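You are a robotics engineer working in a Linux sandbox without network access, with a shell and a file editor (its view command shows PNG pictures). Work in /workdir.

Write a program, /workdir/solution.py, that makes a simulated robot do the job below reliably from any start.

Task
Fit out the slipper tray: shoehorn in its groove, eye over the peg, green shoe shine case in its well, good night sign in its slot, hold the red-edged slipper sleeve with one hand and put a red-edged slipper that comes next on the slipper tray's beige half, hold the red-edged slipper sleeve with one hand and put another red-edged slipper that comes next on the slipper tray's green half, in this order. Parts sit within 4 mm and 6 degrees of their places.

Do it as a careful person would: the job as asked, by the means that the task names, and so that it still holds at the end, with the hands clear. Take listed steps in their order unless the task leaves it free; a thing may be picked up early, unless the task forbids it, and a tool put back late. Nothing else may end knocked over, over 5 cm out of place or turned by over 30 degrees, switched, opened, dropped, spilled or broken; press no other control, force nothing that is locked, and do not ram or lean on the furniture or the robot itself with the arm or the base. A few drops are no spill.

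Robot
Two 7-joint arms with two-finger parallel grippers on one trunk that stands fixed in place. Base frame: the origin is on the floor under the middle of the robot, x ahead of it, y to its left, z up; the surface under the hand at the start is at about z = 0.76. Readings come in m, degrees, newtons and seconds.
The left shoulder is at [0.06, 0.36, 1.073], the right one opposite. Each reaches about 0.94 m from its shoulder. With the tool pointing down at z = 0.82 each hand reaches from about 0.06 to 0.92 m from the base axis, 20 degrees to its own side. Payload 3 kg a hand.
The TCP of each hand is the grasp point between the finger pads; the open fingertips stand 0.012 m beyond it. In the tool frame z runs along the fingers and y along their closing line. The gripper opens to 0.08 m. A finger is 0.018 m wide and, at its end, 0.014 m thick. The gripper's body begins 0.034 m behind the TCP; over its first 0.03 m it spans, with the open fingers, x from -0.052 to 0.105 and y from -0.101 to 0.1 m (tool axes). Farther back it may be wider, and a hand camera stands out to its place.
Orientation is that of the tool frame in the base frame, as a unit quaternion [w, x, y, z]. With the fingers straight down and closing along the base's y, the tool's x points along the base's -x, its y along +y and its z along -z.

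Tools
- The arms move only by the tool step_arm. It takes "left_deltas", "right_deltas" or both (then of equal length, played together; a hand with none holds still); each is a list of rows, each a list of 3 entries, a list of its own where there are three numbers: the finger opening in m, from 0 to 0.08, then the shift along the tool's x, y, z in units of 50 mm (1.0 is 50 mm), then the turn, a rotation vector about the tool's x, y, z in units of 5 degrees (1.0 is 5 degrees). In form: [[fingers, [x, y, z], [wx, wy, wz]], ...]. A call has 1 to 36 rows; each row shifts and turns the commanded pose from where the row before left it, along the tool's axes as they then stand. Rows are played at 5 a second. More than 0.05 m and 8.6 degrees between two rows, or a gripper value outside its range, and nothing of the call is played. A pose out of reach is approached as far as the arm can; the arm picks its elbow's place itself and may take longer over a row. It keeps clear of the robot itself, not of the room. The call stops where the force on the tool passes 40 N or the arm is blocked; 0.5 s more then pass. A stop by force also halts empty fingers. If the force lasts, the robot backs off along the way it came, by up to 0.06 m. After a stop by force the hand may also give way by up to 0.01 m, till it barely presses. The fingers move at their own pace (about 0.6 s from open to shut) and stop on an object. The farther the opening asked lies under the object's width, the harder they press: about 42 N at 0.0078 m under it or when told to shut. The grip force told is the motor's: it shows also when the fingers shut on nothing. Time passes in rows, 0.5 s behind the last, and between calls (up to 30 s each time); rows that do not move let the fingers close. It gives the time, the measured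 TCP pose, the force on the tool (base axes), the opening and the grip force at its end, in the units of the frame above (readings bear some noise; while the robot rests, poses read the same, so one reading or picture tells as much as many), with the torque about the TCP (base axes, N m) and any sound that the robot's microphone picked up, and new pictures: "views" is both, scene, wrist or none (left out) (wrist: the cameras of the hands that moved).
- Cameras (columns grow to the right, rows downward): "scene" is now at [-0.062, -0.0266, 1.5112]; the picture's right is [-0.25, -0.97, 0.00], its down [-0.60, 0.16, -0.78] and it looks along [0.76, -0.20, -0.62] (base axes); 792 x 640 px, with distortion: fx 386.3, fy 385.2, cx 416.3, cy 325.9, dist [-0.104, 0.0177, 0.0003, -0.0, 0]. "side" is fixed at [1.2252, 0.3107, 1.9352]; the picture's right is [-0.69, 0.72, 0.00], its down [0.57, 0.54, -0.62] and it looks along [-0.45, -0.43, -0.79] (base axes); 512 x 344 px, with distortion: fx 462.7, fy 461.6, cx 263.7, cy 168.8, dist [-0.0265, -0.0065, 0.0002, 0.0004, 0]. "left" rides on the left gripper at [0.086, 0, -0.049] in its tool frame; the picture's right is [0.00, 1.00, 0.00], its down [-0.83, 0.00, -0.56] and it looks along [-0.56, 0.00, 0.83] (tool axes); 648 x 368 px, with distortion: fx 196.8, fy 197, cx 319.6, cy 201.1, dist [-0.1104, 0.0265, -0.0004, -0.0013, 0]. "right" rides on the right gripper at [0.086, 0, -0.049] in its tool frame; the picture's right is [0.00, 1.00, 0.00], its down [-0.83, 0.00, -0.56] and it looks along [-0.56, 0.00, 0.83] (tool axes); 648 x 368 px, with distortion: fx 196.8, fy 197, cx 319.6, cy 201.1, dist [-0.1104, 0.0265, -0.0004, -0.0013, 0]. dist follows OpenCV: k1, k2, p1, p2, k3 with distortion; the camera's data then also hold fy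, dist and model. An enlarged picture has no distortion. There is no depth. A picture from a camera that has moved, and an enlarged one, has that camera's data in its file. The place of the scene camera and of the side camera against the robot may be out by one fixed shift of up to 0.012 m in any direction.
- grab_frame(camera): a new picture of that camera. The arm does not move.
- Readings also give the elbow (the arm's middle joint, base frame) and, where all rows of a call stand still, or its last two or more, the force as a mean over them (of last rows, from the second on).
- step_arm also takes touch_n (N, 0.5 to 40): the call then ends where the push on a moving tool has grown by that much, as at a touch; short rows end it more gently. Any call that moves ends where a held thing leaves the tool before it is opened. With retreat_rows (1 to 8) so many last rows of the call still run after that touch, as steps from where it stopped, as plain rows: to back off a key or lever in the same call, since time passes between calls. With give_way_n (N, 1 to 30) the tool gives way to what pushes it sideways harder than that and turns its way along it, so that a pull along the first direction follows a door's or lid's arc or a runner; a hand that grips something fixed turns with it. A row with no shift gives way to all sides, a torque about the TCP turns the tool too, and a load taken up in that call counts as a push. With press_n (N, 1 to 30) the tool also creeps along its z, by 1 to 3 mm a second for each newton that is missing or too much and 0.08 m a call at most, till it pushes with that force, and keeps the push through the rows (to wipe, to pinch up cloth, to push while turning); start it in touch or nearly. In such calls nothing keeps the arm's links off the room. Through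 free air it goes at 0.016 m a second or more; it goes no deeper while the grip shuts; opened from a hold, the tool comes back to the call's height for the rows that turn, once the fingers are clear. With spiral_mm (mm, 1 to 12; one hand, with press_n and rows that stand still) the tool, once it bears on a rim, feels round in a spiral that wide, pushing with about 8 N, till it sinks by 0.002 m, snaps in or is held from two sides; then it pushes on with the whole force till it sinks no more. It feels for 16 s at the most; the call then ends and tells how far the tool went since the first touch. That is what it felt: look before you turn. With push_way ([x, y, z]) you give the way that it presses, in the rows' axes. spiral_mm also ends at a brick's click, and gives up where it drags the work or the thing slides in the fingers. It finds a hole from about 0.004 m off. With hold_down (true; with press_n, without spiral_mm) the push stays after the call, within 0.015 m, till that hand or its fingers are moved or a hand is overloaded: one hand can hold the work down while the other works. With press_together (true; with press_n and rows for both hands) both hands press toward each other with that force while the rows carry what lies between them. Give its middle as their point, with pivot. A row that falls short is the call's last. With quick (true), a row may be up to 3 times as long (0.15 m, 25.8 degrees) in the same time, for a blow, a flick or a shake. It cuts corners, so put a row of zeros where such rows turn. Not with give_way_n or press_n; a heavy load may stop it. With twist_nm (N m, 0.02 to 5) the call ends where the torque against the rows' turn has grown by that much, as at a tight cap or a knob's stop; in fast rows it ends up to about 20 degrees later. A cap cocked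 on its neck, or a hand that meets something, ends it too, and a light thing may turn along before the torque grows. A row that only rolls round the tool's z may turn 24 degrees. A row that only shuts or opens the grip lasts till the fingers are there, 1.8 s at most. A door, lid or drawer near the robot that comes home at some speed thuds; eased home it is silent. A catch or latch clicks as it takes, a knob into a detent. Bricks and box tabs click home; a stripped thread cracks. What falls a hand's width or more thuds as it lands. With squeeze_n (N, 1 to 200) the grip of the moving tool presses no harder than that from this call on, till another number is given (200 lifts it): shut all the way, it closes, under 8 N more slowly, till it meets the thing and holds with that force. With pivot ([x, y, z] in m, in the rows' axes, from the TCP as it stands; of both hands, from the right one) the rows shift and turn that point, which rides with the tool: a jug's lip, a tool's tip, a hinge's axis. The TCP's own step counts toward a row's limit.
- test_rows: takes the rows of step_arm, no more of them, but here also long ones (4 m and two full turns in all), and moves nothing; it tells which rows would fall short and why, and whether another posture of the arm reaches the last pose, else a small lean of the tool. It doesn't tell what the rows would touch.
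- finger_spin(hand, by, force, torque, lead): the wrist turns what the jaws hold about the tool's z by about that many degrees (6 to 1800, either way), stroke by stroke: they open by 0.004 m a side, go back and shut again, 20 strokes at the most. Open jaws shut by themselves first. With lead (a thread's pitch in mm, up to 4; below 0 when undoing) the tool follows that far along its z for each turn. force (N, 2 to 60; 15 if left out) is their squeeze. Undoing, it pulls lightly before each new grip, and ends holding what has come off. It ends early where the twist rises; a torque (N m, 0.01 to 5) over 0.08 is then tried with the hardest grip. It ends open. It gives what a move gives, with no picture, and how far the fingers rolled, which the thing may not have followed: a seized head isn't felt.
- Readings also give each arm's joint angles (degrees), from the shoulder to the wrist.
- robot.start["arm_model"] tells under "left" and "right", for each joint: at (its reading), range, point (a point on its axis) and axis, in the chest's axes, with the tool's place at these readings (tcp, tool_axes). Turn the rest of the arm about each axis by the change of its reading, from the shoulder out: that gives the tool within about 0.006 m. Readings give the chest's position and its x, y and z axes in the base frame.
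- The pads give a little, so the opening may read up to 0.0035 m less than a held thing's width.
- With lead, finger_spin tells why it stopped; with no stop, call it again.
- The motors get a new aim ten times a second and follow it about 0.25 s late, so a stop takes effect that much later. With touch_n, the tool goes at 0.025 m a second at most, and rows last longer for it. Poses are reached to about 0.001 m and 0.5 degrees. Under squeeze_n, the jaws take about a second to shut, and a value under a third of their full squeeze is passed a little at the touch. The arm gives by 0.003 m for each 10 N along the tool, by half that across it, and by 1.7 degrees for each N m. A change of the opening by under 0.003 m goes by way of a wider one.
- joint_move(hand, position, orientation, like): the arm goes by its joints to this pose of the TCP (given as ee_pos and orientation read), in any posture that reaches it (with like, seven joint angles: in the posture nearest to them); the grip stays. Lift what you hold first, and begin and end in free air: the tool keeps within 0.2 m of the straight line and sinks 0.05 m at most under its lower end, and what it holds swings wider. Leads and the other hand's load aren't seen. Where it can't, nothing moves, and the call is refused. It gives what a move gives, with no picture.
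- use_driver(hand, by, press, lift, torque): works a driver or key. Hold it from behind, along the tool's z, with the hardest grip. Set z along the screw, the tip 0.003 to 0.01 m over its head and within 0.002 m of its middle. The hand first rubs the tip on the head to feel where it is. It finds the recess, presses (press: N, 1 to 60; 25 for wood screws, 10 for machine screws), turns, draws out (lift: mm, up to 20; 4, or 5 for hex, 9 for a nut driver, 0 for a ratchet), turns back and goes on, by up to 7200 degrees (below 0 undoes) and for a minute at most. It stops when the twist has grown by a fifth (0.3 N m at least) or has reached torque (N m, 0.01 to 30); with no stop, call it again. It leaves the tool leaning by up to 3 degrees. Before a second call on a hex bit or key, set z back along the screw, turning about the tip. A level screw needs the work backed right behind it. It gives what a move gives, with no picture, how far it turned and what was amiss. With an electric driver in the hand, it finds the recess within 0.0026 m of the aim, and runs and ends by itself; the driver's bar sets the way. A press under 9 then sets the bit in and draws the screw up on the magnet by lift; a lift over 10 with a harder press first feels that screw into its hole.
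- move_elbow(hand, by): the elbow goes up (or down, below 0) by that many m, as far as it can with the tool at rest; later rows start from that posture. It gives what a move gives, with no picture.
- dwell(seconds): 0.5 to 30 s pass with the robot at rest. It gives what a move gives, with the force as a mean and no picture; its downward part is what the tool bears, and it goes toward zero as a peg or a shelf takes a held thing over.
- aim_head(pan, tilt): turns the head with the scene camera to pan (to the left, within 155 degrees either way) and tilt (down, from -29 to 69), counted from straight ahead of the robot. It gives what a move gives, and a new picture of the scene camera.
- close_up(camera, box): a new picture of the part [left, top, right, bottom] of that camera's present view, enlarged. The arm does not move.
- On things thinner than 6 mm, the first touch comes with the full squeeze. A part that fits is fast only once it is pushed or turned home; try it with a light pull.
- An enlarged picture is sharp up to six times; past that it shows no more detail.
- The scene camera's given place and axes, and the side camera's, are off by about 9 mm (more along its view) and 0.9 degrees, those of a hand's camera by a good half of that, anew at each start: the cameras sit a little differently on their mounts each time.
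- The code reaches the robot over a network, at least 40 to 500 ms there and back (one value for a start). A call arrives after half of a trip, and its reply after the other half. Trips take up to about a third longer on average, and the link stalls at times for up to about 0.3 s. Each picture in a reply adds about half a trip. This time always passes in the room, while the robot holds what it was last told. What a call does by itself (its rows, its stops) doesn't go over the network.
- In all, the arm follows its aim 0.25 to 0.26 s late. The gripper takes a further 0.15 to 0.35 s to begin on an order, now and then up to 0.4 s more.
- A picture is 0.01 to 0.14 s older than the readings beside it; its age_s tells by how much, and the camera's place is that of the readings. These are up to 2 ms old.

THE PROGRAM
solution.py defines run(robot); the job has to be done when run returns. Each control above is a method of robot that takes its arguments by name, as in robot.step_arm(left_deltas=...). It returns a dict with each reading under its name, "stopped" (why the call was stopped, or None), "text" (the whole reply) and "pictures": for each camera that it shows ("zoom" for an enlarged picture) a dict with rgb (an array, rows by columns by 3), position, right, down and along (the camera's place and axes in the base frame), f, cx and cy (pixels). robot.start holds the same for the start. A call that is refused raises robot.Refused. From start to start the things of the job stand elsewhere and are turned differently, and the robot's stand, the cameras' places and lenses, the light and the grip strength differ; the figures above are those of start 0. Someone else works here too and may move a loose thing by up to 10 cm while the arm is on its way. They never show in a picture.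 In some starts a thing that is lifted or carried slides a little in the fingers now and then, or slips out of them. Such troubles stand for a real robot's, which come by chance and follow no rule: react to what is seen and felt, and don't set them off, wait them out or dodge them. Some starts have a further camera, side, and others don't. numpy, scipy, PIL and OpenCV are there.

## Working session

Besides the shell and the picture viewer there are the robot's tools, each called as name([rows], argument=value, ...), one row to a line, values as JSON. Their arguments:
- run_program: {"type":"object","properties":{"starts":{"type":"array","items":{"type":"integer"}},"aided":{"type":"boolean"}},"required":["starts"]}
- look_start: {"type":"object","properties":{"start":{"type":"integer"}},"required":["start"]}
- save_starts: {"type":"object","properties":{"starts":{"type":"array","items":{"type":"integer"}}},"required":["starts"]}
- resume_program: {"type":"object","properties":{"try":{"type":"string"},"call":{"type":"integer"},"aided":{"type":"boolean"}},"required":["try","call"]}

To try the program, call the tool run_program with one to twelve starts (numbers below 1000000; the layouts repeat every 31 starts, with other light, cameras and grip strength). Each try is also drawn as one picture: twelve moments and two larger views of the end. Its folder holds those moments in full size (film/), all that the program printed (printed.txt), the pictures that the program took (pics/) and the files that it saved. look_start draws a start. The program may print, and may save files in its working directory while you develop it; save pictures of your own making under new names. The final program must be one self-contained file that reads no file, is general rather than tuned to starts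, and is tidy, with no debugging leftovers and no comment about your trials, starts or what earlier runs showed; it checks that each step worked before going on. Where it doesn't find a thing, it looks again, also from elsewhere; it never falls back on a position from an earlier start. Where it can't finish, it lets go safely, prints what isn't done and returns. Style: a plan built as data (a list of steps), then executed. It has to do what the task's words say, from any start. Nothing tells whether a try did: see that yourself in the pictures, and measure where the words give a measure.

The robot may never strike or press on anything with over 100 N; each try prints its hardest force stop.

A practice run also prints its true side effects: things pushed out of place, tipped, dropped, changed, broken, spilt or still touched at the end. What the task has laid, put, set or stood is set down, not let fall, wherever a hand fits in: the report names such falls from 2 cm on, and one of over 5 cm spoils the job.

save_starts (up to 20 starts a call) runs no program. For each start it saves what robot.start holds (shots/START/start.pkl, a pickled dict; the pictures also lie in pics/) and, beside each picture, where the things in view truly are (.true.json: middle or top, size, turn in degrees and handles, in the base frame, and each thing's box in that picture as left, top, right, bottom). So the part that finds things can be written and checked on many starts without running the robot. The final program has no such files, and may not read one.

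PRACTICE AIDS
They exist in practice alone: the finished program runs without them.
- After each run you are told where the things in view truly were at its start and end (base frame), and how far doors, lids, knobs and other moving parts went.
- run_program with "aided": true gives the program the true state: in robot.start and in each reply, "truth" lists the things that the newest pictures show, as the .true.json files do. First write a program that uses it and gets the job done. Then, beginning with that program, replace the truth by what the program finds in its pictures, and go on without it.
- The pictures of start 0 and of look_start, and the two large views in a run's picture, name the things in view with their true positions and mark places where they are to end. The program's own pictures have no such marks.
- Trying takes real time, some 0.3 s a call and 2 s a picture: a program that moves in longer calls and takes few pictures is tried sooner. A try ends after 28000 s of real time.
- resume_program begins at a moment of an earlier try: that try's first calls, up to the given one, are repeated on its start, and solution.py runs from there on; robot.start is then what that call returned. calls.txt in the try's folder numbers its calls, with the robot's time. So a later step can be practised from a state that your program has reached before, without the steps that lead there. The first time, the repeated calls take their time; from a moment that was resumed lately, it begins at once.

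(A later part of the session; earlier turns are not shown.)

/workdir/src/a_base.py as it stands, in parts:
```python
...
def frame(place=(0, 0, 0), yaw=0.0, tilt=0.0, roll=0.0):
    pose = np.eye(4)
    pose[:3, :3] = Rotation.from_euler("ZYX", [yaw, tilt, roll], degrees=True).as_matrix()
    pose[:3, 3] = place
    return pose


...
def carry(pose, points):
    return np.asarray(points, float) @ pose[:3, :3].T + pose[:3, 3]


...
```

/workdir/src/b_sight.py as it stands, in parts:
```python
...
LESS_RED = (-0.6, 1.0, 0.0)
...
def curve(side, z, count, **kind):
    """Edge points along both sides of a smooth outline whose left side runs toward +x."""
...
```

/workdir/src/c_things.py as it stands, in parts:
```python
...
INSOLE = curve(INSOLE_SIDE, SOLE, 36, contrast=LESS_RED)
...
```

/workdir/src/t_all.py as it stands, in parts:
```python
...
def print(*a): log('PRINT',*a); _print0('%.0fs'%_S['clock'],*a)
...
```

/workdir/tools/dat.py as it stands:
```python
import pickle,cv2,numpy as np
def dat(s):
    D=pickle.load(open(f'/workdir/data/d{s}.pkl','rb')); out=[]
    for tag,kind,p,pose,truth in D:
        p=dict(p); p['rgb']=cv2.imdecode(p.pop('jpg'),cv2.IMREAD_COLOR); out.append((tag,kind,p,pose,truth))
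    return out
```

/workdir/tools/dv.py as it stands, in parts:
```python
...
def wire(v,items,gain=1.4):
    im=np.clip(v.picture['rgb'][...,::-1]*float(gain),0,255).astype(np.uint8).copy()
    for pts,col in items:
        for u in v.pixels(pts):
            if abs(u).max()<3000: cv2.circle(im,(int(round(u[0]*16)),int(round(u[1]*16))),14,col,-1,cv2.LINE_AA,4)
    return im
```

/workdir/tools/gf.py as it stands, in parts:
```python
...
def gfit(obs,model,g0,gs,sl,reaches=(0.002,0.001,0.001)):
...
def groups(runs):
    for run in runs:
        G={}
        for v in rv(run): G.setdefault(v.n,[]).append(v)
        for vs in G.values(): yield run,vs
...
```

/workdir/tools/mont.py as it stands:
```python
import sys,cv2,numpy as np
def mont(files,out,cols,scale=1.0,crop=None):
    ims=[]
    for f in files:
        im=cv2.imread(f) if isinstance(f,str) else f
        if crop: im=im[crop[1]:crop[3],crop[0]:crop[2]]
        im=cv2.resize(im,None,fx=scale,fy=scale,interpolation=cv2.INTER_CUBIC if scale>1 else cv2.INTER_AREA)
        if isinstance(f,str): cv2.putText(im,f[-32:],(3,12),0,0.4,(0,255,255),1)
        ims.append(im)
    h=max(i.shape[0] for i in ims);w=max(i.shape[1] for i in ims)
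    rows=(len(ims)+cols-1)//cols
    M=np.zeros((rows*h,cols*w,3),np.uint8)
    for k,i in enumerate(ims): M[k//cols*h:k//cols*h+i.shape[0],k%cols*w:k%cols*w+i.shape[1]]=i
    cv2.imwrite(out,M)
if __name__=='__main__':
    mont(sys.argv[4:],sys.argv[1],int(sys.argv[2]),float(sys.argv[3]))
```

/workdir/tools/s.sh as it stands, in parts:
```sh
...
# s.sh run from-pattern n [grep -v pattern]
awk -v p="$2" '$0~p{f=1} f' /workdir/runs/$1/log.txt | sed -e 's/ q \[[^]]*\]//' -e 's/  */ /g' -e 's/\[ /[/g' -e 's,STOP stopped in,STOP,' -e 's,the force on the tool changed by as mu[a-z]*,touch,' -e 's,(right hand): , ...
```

View /workdir/runs/027_start14/film.png

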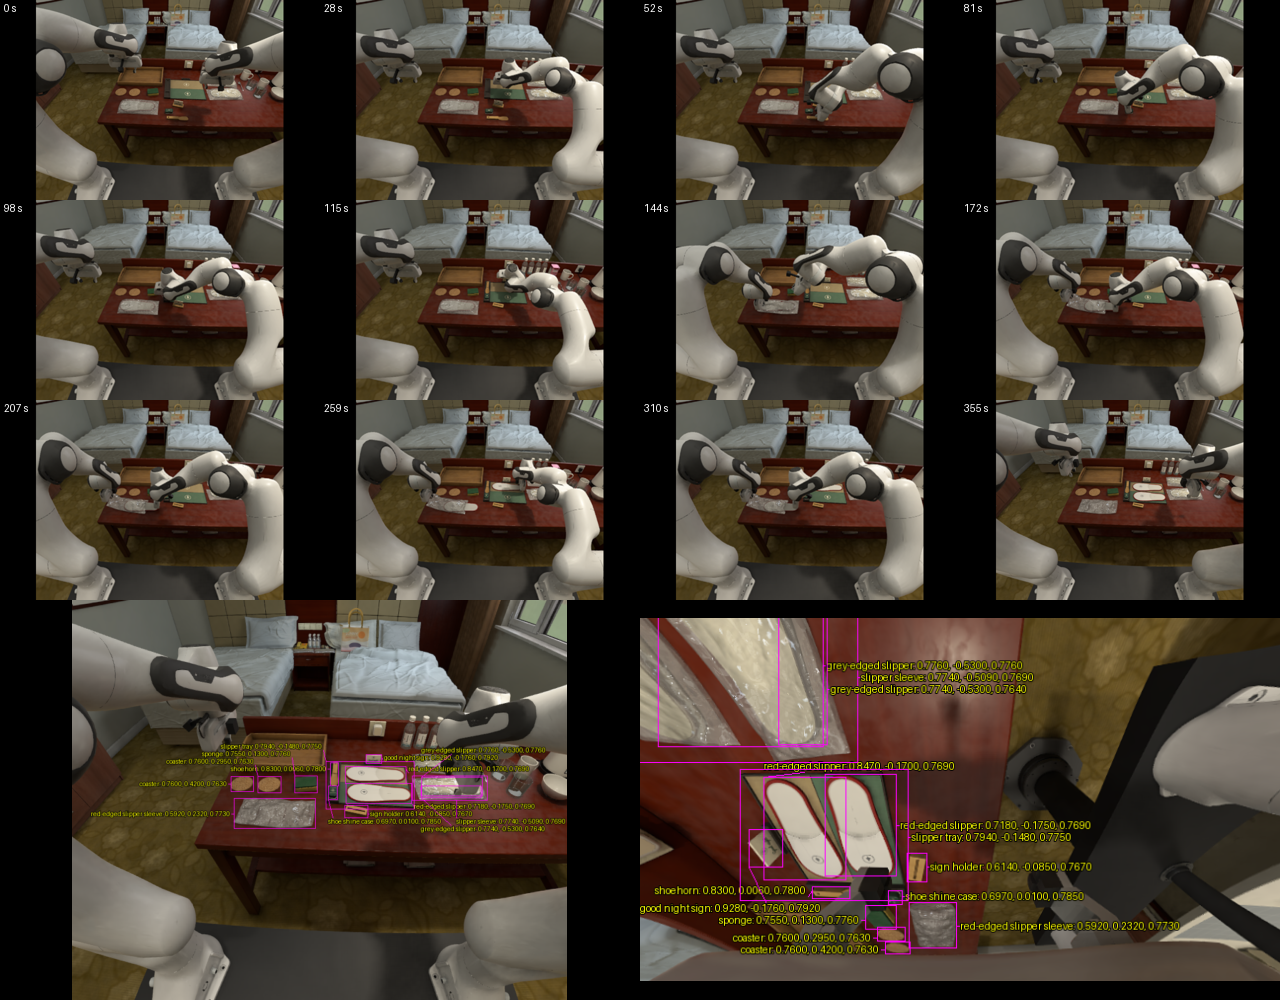

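```bash
cd /workdir && cat tools/dv.py tools/gf.py tools/smoke.py
```

```text
import sys; sys.path.insert(0,'/workdir/tools')
import glob,os,time
for f in ['a_base','b_sight','c_things']:
    if os.path.exists(f'/workdir/src/{f}.py'): exec(compile(open(f'/workdir/src/{f}.py').read(),f,'exec'))
from dat import dat
from mont import mont
np.set_printoptions(suppress=True,precision=2,linewidth=200)
SS=(6,7,9,10,11,16,21,25,26,30)
def views(s,mount=np.eye(4)):
    out=[]
    for d in dat(s):
        v=View(d[2],d[3],mount,np.zeros(3)); v.hide_fingers(0.08); v.tag=d[0]; v.kind=d[1]; v.truth={t['name']:t for t in d[4]} if d[4] else out[-1].truth; v.hand=d[3]; out.append(v)
    return out
def drawv(v,items,gain=1.0,scale=1):
    im=np.clip(v.picture['rgb'][...,::-1]*float(gain),0,255).astype(np.uint8).copy(); im[v.clear==0]//=2
    im=cv2.resize(im,None,fx=scale,fy=scale,interpolation=cv2.INTER_CUBIC)
    for E,pose in items:
        sg=v.edges(E,pose,0.0008); m=abs(v.misses(sg,pose))
        if not len(m): continue
        for u,k in zip((v.pixels(carry(pose,sg[0]))+0.5)*scale-0.5,m):
            cv2.circle(im,(int(round(u[0]*16)),int(round(u[1]*16))),14,(0,255,255) if k<2.5 else (0,0,255),-1,cv2.LINE_AA,4)
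    return im
def p6(P): return np.r_[P[:3,3]*1e3,turn_of(P)]
import pickle
def rv(run):
    out=[]
    for who,n,p,hand,w,mount,T in pickle.load(open(f'/workdir/runs/{run}/views.pkl','rb')):
        p=dict(p); p['rgb']=cv2.imdecode(p.pop('jpg'),1); v=View(p,hand,*(mount if isinstance(mount,tuple) else (mount,np.zeros(3)))); (w<0.5 and v.hide_fingers(w)); v.who,v.n,v.hand,v.w,v.truth=who,n,hand,w,T; v.zoom='dist' not in p; out.append(v)
    return out
def wire(v,items,gain=1.4):
    im=np.clip(v.picture['rgb'][...,::-1]*float(gain),0,255).astype(np.uint8).copy()
    for pts,col in items:
        for u in v.pixels(pts):
            if abs(u).max()<3000: cv2.circle(im,(int(round(u[0]*16)),int(round(u[1]*16))),14,col,-1,cv2.LINE_AA,4)
    return im
# generic geometry fit
exec(open('/workdir/tools/dv.py').read())
def fixline(n):
    global line
    def line(a,b,o,spacing=0.003,**k): return edge(np.linspace(a,b,n+2)[1:-1],o,np.subtract(b,a)/norm(np.subtract(b,a)),**k)
def gfit(obs,model,g0,gs,sl,reaches=(0.002,0.001,0.001)):
    g0=np.array(g0)*1e-3; gs=np.array(gs)*1e-3; m=len(g0); n=len(obs); x=np.zeros(m+6*n); sl=np.array(sl)
    from scipy.sparse import lil_matrix
    for reach in reaches:
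        S=[]; E=np.vstack(model(g0+x[:m]*gs))
        for i,(vs,P) in enumerate(obs):
            Q=P@twist(x[m+6*i:m+6+6*i]*sl)
            for v in vs:
                sg=v.edges(E,Q,reach); idx=np.array([np.argmin(norm(E[:,:3]-p,axis=1)) for p in sg[0]],int); S.append((i,v,sg,idx))
        def res(x,split=False):
            E=np.vstack(model(g0+x[:m]*gs))
            out=[v.misses((E[idx,:3],)+sg[1:],obs[i][1]@twist(x[m+6*i:m+6+6*i]*sl)) for i,v,sg,idx in S]
            return out if split else np.r_[0.3*tamed(np.concatenate(out),1.5),x]
        J=lil_matrix((len(res(x)),len(x)),dtype=int); r=0
        for i,v,sg,idx in S: J[r:r+len(idx),:m]=1; J[r:r+len(idx),m+6*i:m+6+6*i]=1; r+=len(idx)
        for k in range(len(x)): J[r+k,k]=1
        x=least_squares(res,x,max_nfev=15,jac_sparsity=J).x
    print('geom',(g0+x[:m]*gs)*1e3)
    ends=np.cumsum([0]+[len(a) for a in model(g0)]); I=np.concatenate([s[3] for s in S]); R=np.concatenate(res(x,True))
    print('agree',['%d/%d'%((abs(R[(I>=a)&(I<b)])<2.5).sum(),((I>=a)&(I<b)).sum()) for a,b in zip(ends,ends[1:])])
    D=np.array([p6(twist(x[m+6*i:m+6+6*i]*sl)) for i in range(n)]); print('pose mean',D.mean(0),'sd',D.std(0))
    return g0+x[:m]*gs,[obs[i][1]@twist(x[m+6*i:m+6+6*i]*sl) for i in range(n)]
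def groups(runs):
    for run in runs:
        G={}
        for v in rv(run): G.setdefault(v.n,[]).append(v)
        for vs in G.values(): yield run,vs
def true_tray(T):
    g,b=T.get("slipper tray's green half"),T.get("slipper tray's beige half")
    if not g or not b: return None
    g,b=np.array(g['top']),np.array(b['top']); c=(g+b)/2
    return frame((c[0]+0.0005,c[1],0.76),np.degrees(np.arctan2(*(b-g)[1::-1])))
# kinematic fake robot: runs the code paths of solution.py with stubbed sight, with and without random setbacks
import os,pickle,sys,random,types,io,contextlib,traceback,numpy as np; os.chdir('/tmp')
from scipy.spatial.transform import Rotation
M=types.ModuleType('sol'); sys.modules['sol']=M; G=M.__dict__; exec(compile(open('/workdir/solution.py').read(),'solution.py','exec'),G)
ST=pickle.load(open('/workdir/shots/0/start.pkl','rb')); frame,twist=G['frame'],G['twist']
P={'p':0.0}; bad=lambda k=1:random.random()<k*P['p']
def up(name,var):
    f=sys._getframe(1)
    while f:
        if f.f_code.co_name==name: return f.f_locals.get(var,True)
        f=f.f_back
class R:
    class Refused(Exception): pass
    def __init__(s):
        s.start=ST; s.r={k:v for k,v in ST.items() if k not in('pictures','truth')}; s.pose={h:G['Arm'](None,h,ST).pose for h in('left','right')}; s.held=0
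    def step_arm(s,**k):
        stop=None
        for h in('left','right'):
            for o,sh,t in k.get(h+'_deltas',[]):
                assert 0<=o<=0.08 and np.linalg.norm(sh)<=1.0001 and np.linalg.norm(t)<=1.72,(o,sh,t)
                s.pose[h]=s.pose[h]@twist(np.r_[np.multiply(sh,0.05),np.radians(t)*5]); w=o
                if o==0 and h=='left': w=0 if bad() else 0.0015
                if h=='right':
                    if o>0: s.held=0
                    elif 'squeeze_n' in k: s.held=0.064 if up('pinch_heel','x') else (up('pick','width') or up('take','width') or 0.07)-0.001
                    elif s.held and bad(0.03): s.held=0; stop='the held thing left the tool'
                    w=o or s.held
                s.r[h+'_grip_width']=w
            if h+'_deltas' in k: assert 1<=len(k[h+'_deltas'])<=36,len(k[h+'_deltas'])
            s.r[h+'_ee_pos']=s.pose[h][:3,3].tolist(); x,y,z,w=Rotation.from_matrix(s.pose[h][:3,:3]).as_quat(); s.r[h+'_orientation']=[w,x,y,z]
        return {**s.r,'stopped':stop or ('touch' if 'touch_n' in k and bad() else None),'text':''}
    def test_rows(s,**k): return {'text':'every row is in reach'}
    def grab_frame(s,camera):
        C=s.pose['right']@G['CAMERA_IN_TOOL']; p={**ST['pictures']['right'],'position':C[:3,3],'right':C[:3,0],'down':C[:3,1],'along':C[:3,2]}
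        return {'pictures':{'right':p,'zoom':p},'text':''}
    def close_up(s,camera,box):
        assert 0<=box[0]<box[2]<=648 and 0<=box[1]<box[3]<=368,box; return s.grab_frame(camera)
W={G['TRAY']:frame((0.826,-0.325,0.76)),G['HORN']:frame((0.48,-0.2,0.76),15),G['CASE']:frame((0.63,-0.3,0.76),8),G['SIGN']:frame((0.632,-0.166,0.7648),-7),G['SLEEVE']:frame((0.59,-0.085,0.76),90)}
def cal(self):
    self.left.move(G['LEFT_REST']); self.survey(G['TRAY'],G['HORN'],G['CASE'],G['SIGN'],G['SLEEVE'])
G['Desk'].spot=lambda self,v,t,*a,**k:None if bad() else self.places.get(t,W.get(t,frame((0.7,-0.3,0.76))))
G['fit']=lambda v,e,p,*a,**k:(p,0.0 if bad() else 1.0)
sc=G['scan']; G['scan']=lambda v,e,p,*a,**k:(sc(v,e,p,*a,**k),p)[1]
G['redness']=lambda v,p:np.ones(len(p))
G['PLAN'][0].action=cal
if 'dump' in G: G['dump']=lambda:0; G['_spot0']=None
for seed in range(int(sys.argv[1]) if len(sys.argv)>1 else 3):
    random.seed(seed); P['p']=0.15*bool(seed); o=io.StringIO()
    with contextlib.redirect_stdout(o): G['run'](R())
    t=o.getvalue()
    if 'Traceback' in t: print(t[t.index('Traceback'):][-900:]); break
    print(seed,len(t.splitlines()),[l[:70] for l in t.splitlines() if 'Not done' in l or 'fitted' in l or not seed])
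```

```bash
cd /workdir && cat > tools/t8.py <<'E'
exec(open('/workdir/tools/gf.py').read())
def sl(T):
    out=[]
    for t in T.get('red-edged slipper',[]):
        cs=np.array(t['corners']); i=min((norm(cs[i]-cs[(i+1)%4]),i) for i in range(4))[1]
        heel=(cs[i]+cs[(i+1)%4])/2; toe=(cs[(i+2)%4]+cs[(i+3)%4])/2; u=toe-heel
        out.append((heel,np.degrees(np.arctan2(u[1],u[0]))))
    return out
ims=[]
for run,vs in groups(['027_start14']):
    if vs[0].n in (104,134,137,144,148,151,164,178,209):
        print(vs[0].who,vs[0].n,[(h*1e3,round(y,1)) for h,y in sl(vs[0].truth)])
        if vs[0].n in (134,137,144,148,151,178):
            h,y=min(sl(vs[0].truth),key=lambda s:norm(s[0][:2]-vs[0].hand[:2,3]))
            P=frame(h-(0,0,0.003),y)
            ims.append(wire(vs[1],[(carry(P,INSOLE[:,:3]),(0,255,255))],1.2))
cv2.imwrite('/tmp/m.jpg',np.vstack([np.hstack([cv2.resize(i,(560,318)) for i in ims[k:k+2]]) for k in (0,2,4)]))
E
python3 tools/t8.py && python3 -c "
import cv2;cv2.imwrite('/tmp/m.png',cv2.imread('/tmp/m.jpg'))"
```

```text
pinch_heel 104 [(array([589. ,  76.5, 770. ]), np.float64(89.1)), (array([589. ,  81.5, 763. ]), np.float64(88.8))]
gauge_slipper 134 [(array([ 845. , -279.5,  944. ]), np.float64(87.8)), (array([588.,  83., 763.]), np.float64(88.7))]
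gauge_slipper 137 [(array([ 847. , -297.5,  781. ]), np.float64(87.0)), (array([588.,  83., 763.]), np.float64(88.7))]
lies_right 144 [(array([ 846., -299.,  768.]), np.float64(88.3)), (array([588. ,  83.5, 763. ]), np.float64(88.7))]
find_heel 148 [(array([ 846., -299.,  768.]), np.float64(88.3)), (array([588. ,  83.5, 763. ]), np.float64(88.8))]
pinch_heel 151 [(array([ 846., -299.,  768.]), np.float64(88.3)), (array([588. ,  83.5, 763. ]), np.float64(88.8))]
gauge_slipper 164 [(array([ 846., -299.,  778.]), np.float64(89.8)), (array([588. ,  83.5, 763. ]), np.float64(88.8))]
pinch_heel 178 [(array([ 846., -305.,  768.]), np.float64(89.7)), (array([588.,  84., 763.]), np.float64(88.8))]
lies_right 209 [(array([ 846., -305.,  768.]), np.float64(89.7)), (array([ 715., -310.,  771.]), np.float64(88.6))]
```

View /tmp/m.png

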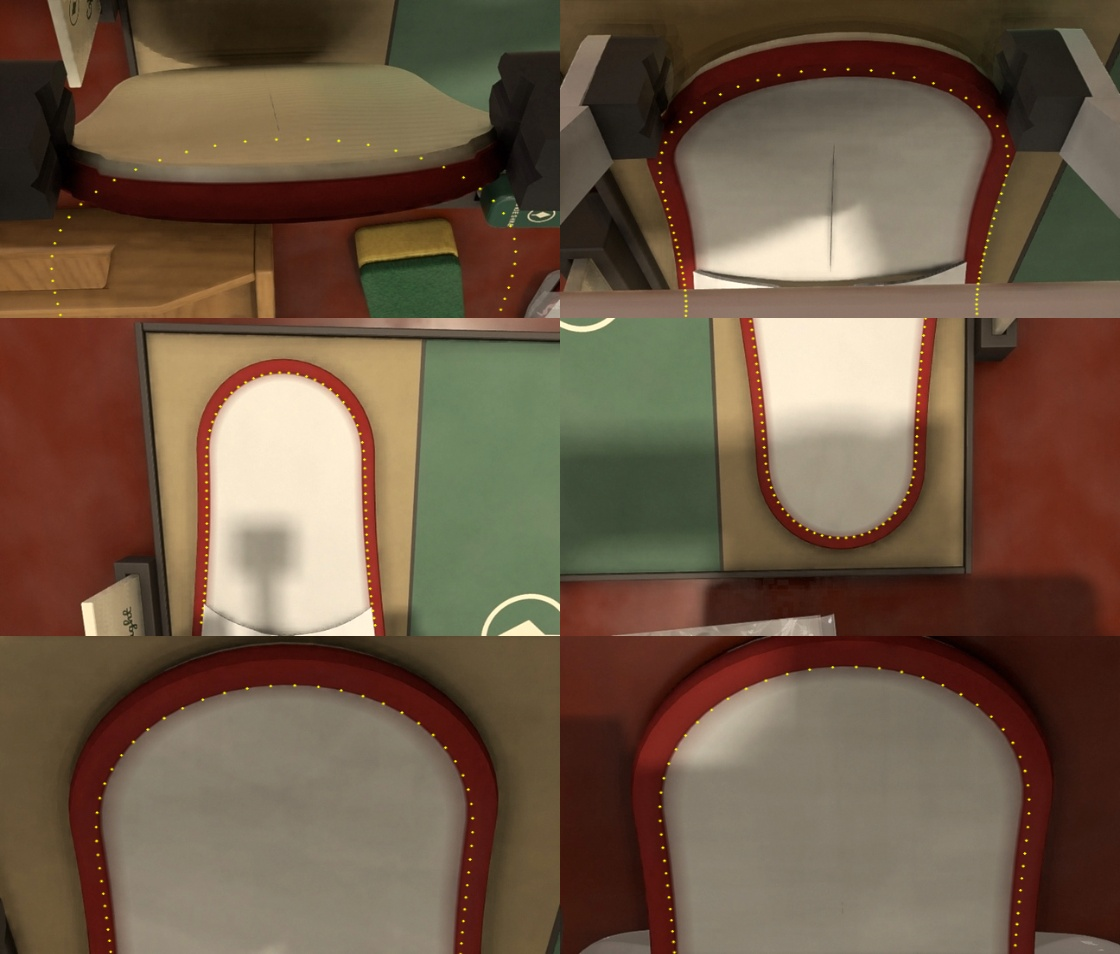

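```bash
cd /workdir && cat > tools/t9.py <<'E'
exec(open('/workdir/tools/t8.py').read().split('ims=[]')[0])
obs=[]
for run,vs in groups(['027_start14']):
    if vs[0].n in (144,148,151,172,175,178,185,101,104,115):
        h,y=min(sl(vs[0].truth),key=lambda s:norm(s[0][:2]-vs[0].hand[:2,3]))
        obs.append((vs[1:],frame(h-(0,0,0.003),y)))
X=[0.0,0.01,0.02,0.04,0.06,0.085,0.11]
def model(g):
    side=np.array([(g[0],0),(g[1],0.0145)]+[(x,y) for x,y in zip(X,g[2:9])])
    return [curve(side,g[9],36,contrast=LESS_RED)]
g,P=gfit(obs,model,[-8.8,-6,24.2,32.6,36.8,39.2,40.2,42,45,6.6],[3]*9+[0.3],(0.0005,0.0005,0.0004,0.003,0.003,0.003),reaches=(0.003,0.002,0.002,0.001))
E
python3 tools/t9.py
```

```text
geom [-8.68 -5.76 23.9  32.22 36.12 37.65 38.78 41.05 44.27  6.46]
agree ['593/626']
pose mean [-0.   -0.18 -0.02 -0.01 -0.   -0.04] sd [0.16 0.15 0.15 0.03 0.03 0.02]
```

```bash
cd /workdir && grep -h "SLIP heel" runs/024_start1*/log.txt runs/027_start1*/log.txt | sed -e 's/  */ /g' | awk '{gsub(/[\[\]]/," "); if ($6>785) print}' | cut -c1-120 | uniq | head -30; ls runs/027_start14/film; grep -n "draw_out\|spread" runs/027_start14/log.txt | sed -e 's/ q \[[^]]*\]//' -e 's/  */ /g' -e 's/<lay_slipper[<a-z_]*//' | tail -11 | cut -c1-120
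```

```text
 98.9 SLIP heel   611.5 -139.5 810.   toe  593. 103. 774.5  yaw 94.4 mid  0.601, -0.006, 0.79  roll 0
 98.9 SLIP heel   611. -141. 804.  toe  596. 102.5 766.5  yaw 93.5 mid  0.603, -0.008, 0.782  roll 0
 101.9 SLIP heel   621.5 -306. 916.   toe   575. -101.5 787.5  yaw 102.8 mid  0.596, -0.194, 0.845  roll 6
 101.9 SLIP heel   621. -310. 911.  toe   578. -106. 779.5  yaw 101.9 mid  0.598, -0.199, 0.838  roll 6
 105.5 SLIP heel   883. -404. 918.  toe   708. -286. 789.  yaw 146.0 mid  0.786, -0.338, 0.846  roll 20
 105.5 SLIP heel   876. -412.5 914.5  toe   717. -282.5 778.5  yaw 140.7 mid  0.789, -0.342, 0.839  roll 15
 107.9 SLIP heel   881. -411. 795.  toe   691. -256. 779.  yaw 140.8 mid  0.777, -0.326, 0.786  roll 4
 107.9 SLIP heel   882.5 -414. 789.   toe   694.5 -256.5 771.   yaw 140.0 mid  0.779, -0.328, 0.777  roll 4
 225.3 SLIP heel   845. -279.5 944.   toe  852. -95.5 779.   yaw 87.8 mid  0.849, -0.178, 0.854  roll -2
 266.0 SLIP heel   846. -281. 939.  toe  851. -93. 779.  yaw 88.5 mid  0.849, -0.177, 0.852  roll 0
 328.9 SLIP heel   715. -277.5 938.   toe  718.5 -89.5 779.   yaw 88.9 mid  0.717, -0.174, 0.851  roll 0
00_0s.png
01_28s.png
02_52s.png
03_81s.png
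04_98s.png
05_115s.png
06_144s.png
07_172s.png
08_207s.png
09_259s.png
10_310s.png
11_355s.png
222: 276.2 #168 grip<spread r 3 [ 845.6 -305.4 777.6 89.4 -0.2 0. ] F [0.4, 0.0, -0.2] w1.6/79.8 
223: 277.5 #169 move<nudge<spread r 3 [ 844.7 -305.4 827.3 89.2 -0.2 0. ] F [-0.1, 0.5, -0.3] w1.6/79.8 
266: 321.0 #194 move<draw_out r 3 [587. 76.4 787.3 88.8 0.3 -0. ] F [0.2, 0.2, -0.2] w1.6/69.9 
267: 323.6 #195 move<draw_out r 9 [586.5 -41. 841.4 88.7 0.3 0.2] F [0.4, -0.5, 0.9] w1.6/69.8 
268: 326.4 #196 move<draw_out r 10 [ 586.3 -195.2 936.1 88.8 0.2 0.1] F [0.9, 0.2, -0.5] w1.6/69.1 
269: 328.9 #197 move<spread r 9 [ 714.7 -279.2 940.9 88.4 0.1 -0.2] F [0.9, -1.1, 0.7] w1.6/69.1 
276: 333.0 #200 move<spread r 13 [ 715. -298.4 784.8 88.4 0.1 -0.2] F [0.0, 0.4, 0.2] w1.6/69.1 
287: 335.5 #203 move<spread r 3 [ 714.5 -310.1 782.4 88.4 -0.2 0.1] F [0.6, -0.1, -1.2] w1.6/69.0 
288: 337.4 #204 feel<spread r 4 [ 714.5 -310.3 779.3 88.3 -0.2 0.1] F [0.6, -0.5, 0.8] w1.6/68.3 STOP stopped in row 4 (
289: 339.1 #205 grip<spread r 3 [ 714.5 -310.3 779.2 88.4 -0.2 0.1] F [-0.9, -0.2, 0.5] w1.6/80.0 
290: 340.4 #206 move<nudge<spread r 3 [ 714.7 -309.6 829.5 88.4 -0.2 0.1] F [-0.3, 0.1, -0.4] w1.6/80.0 
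```

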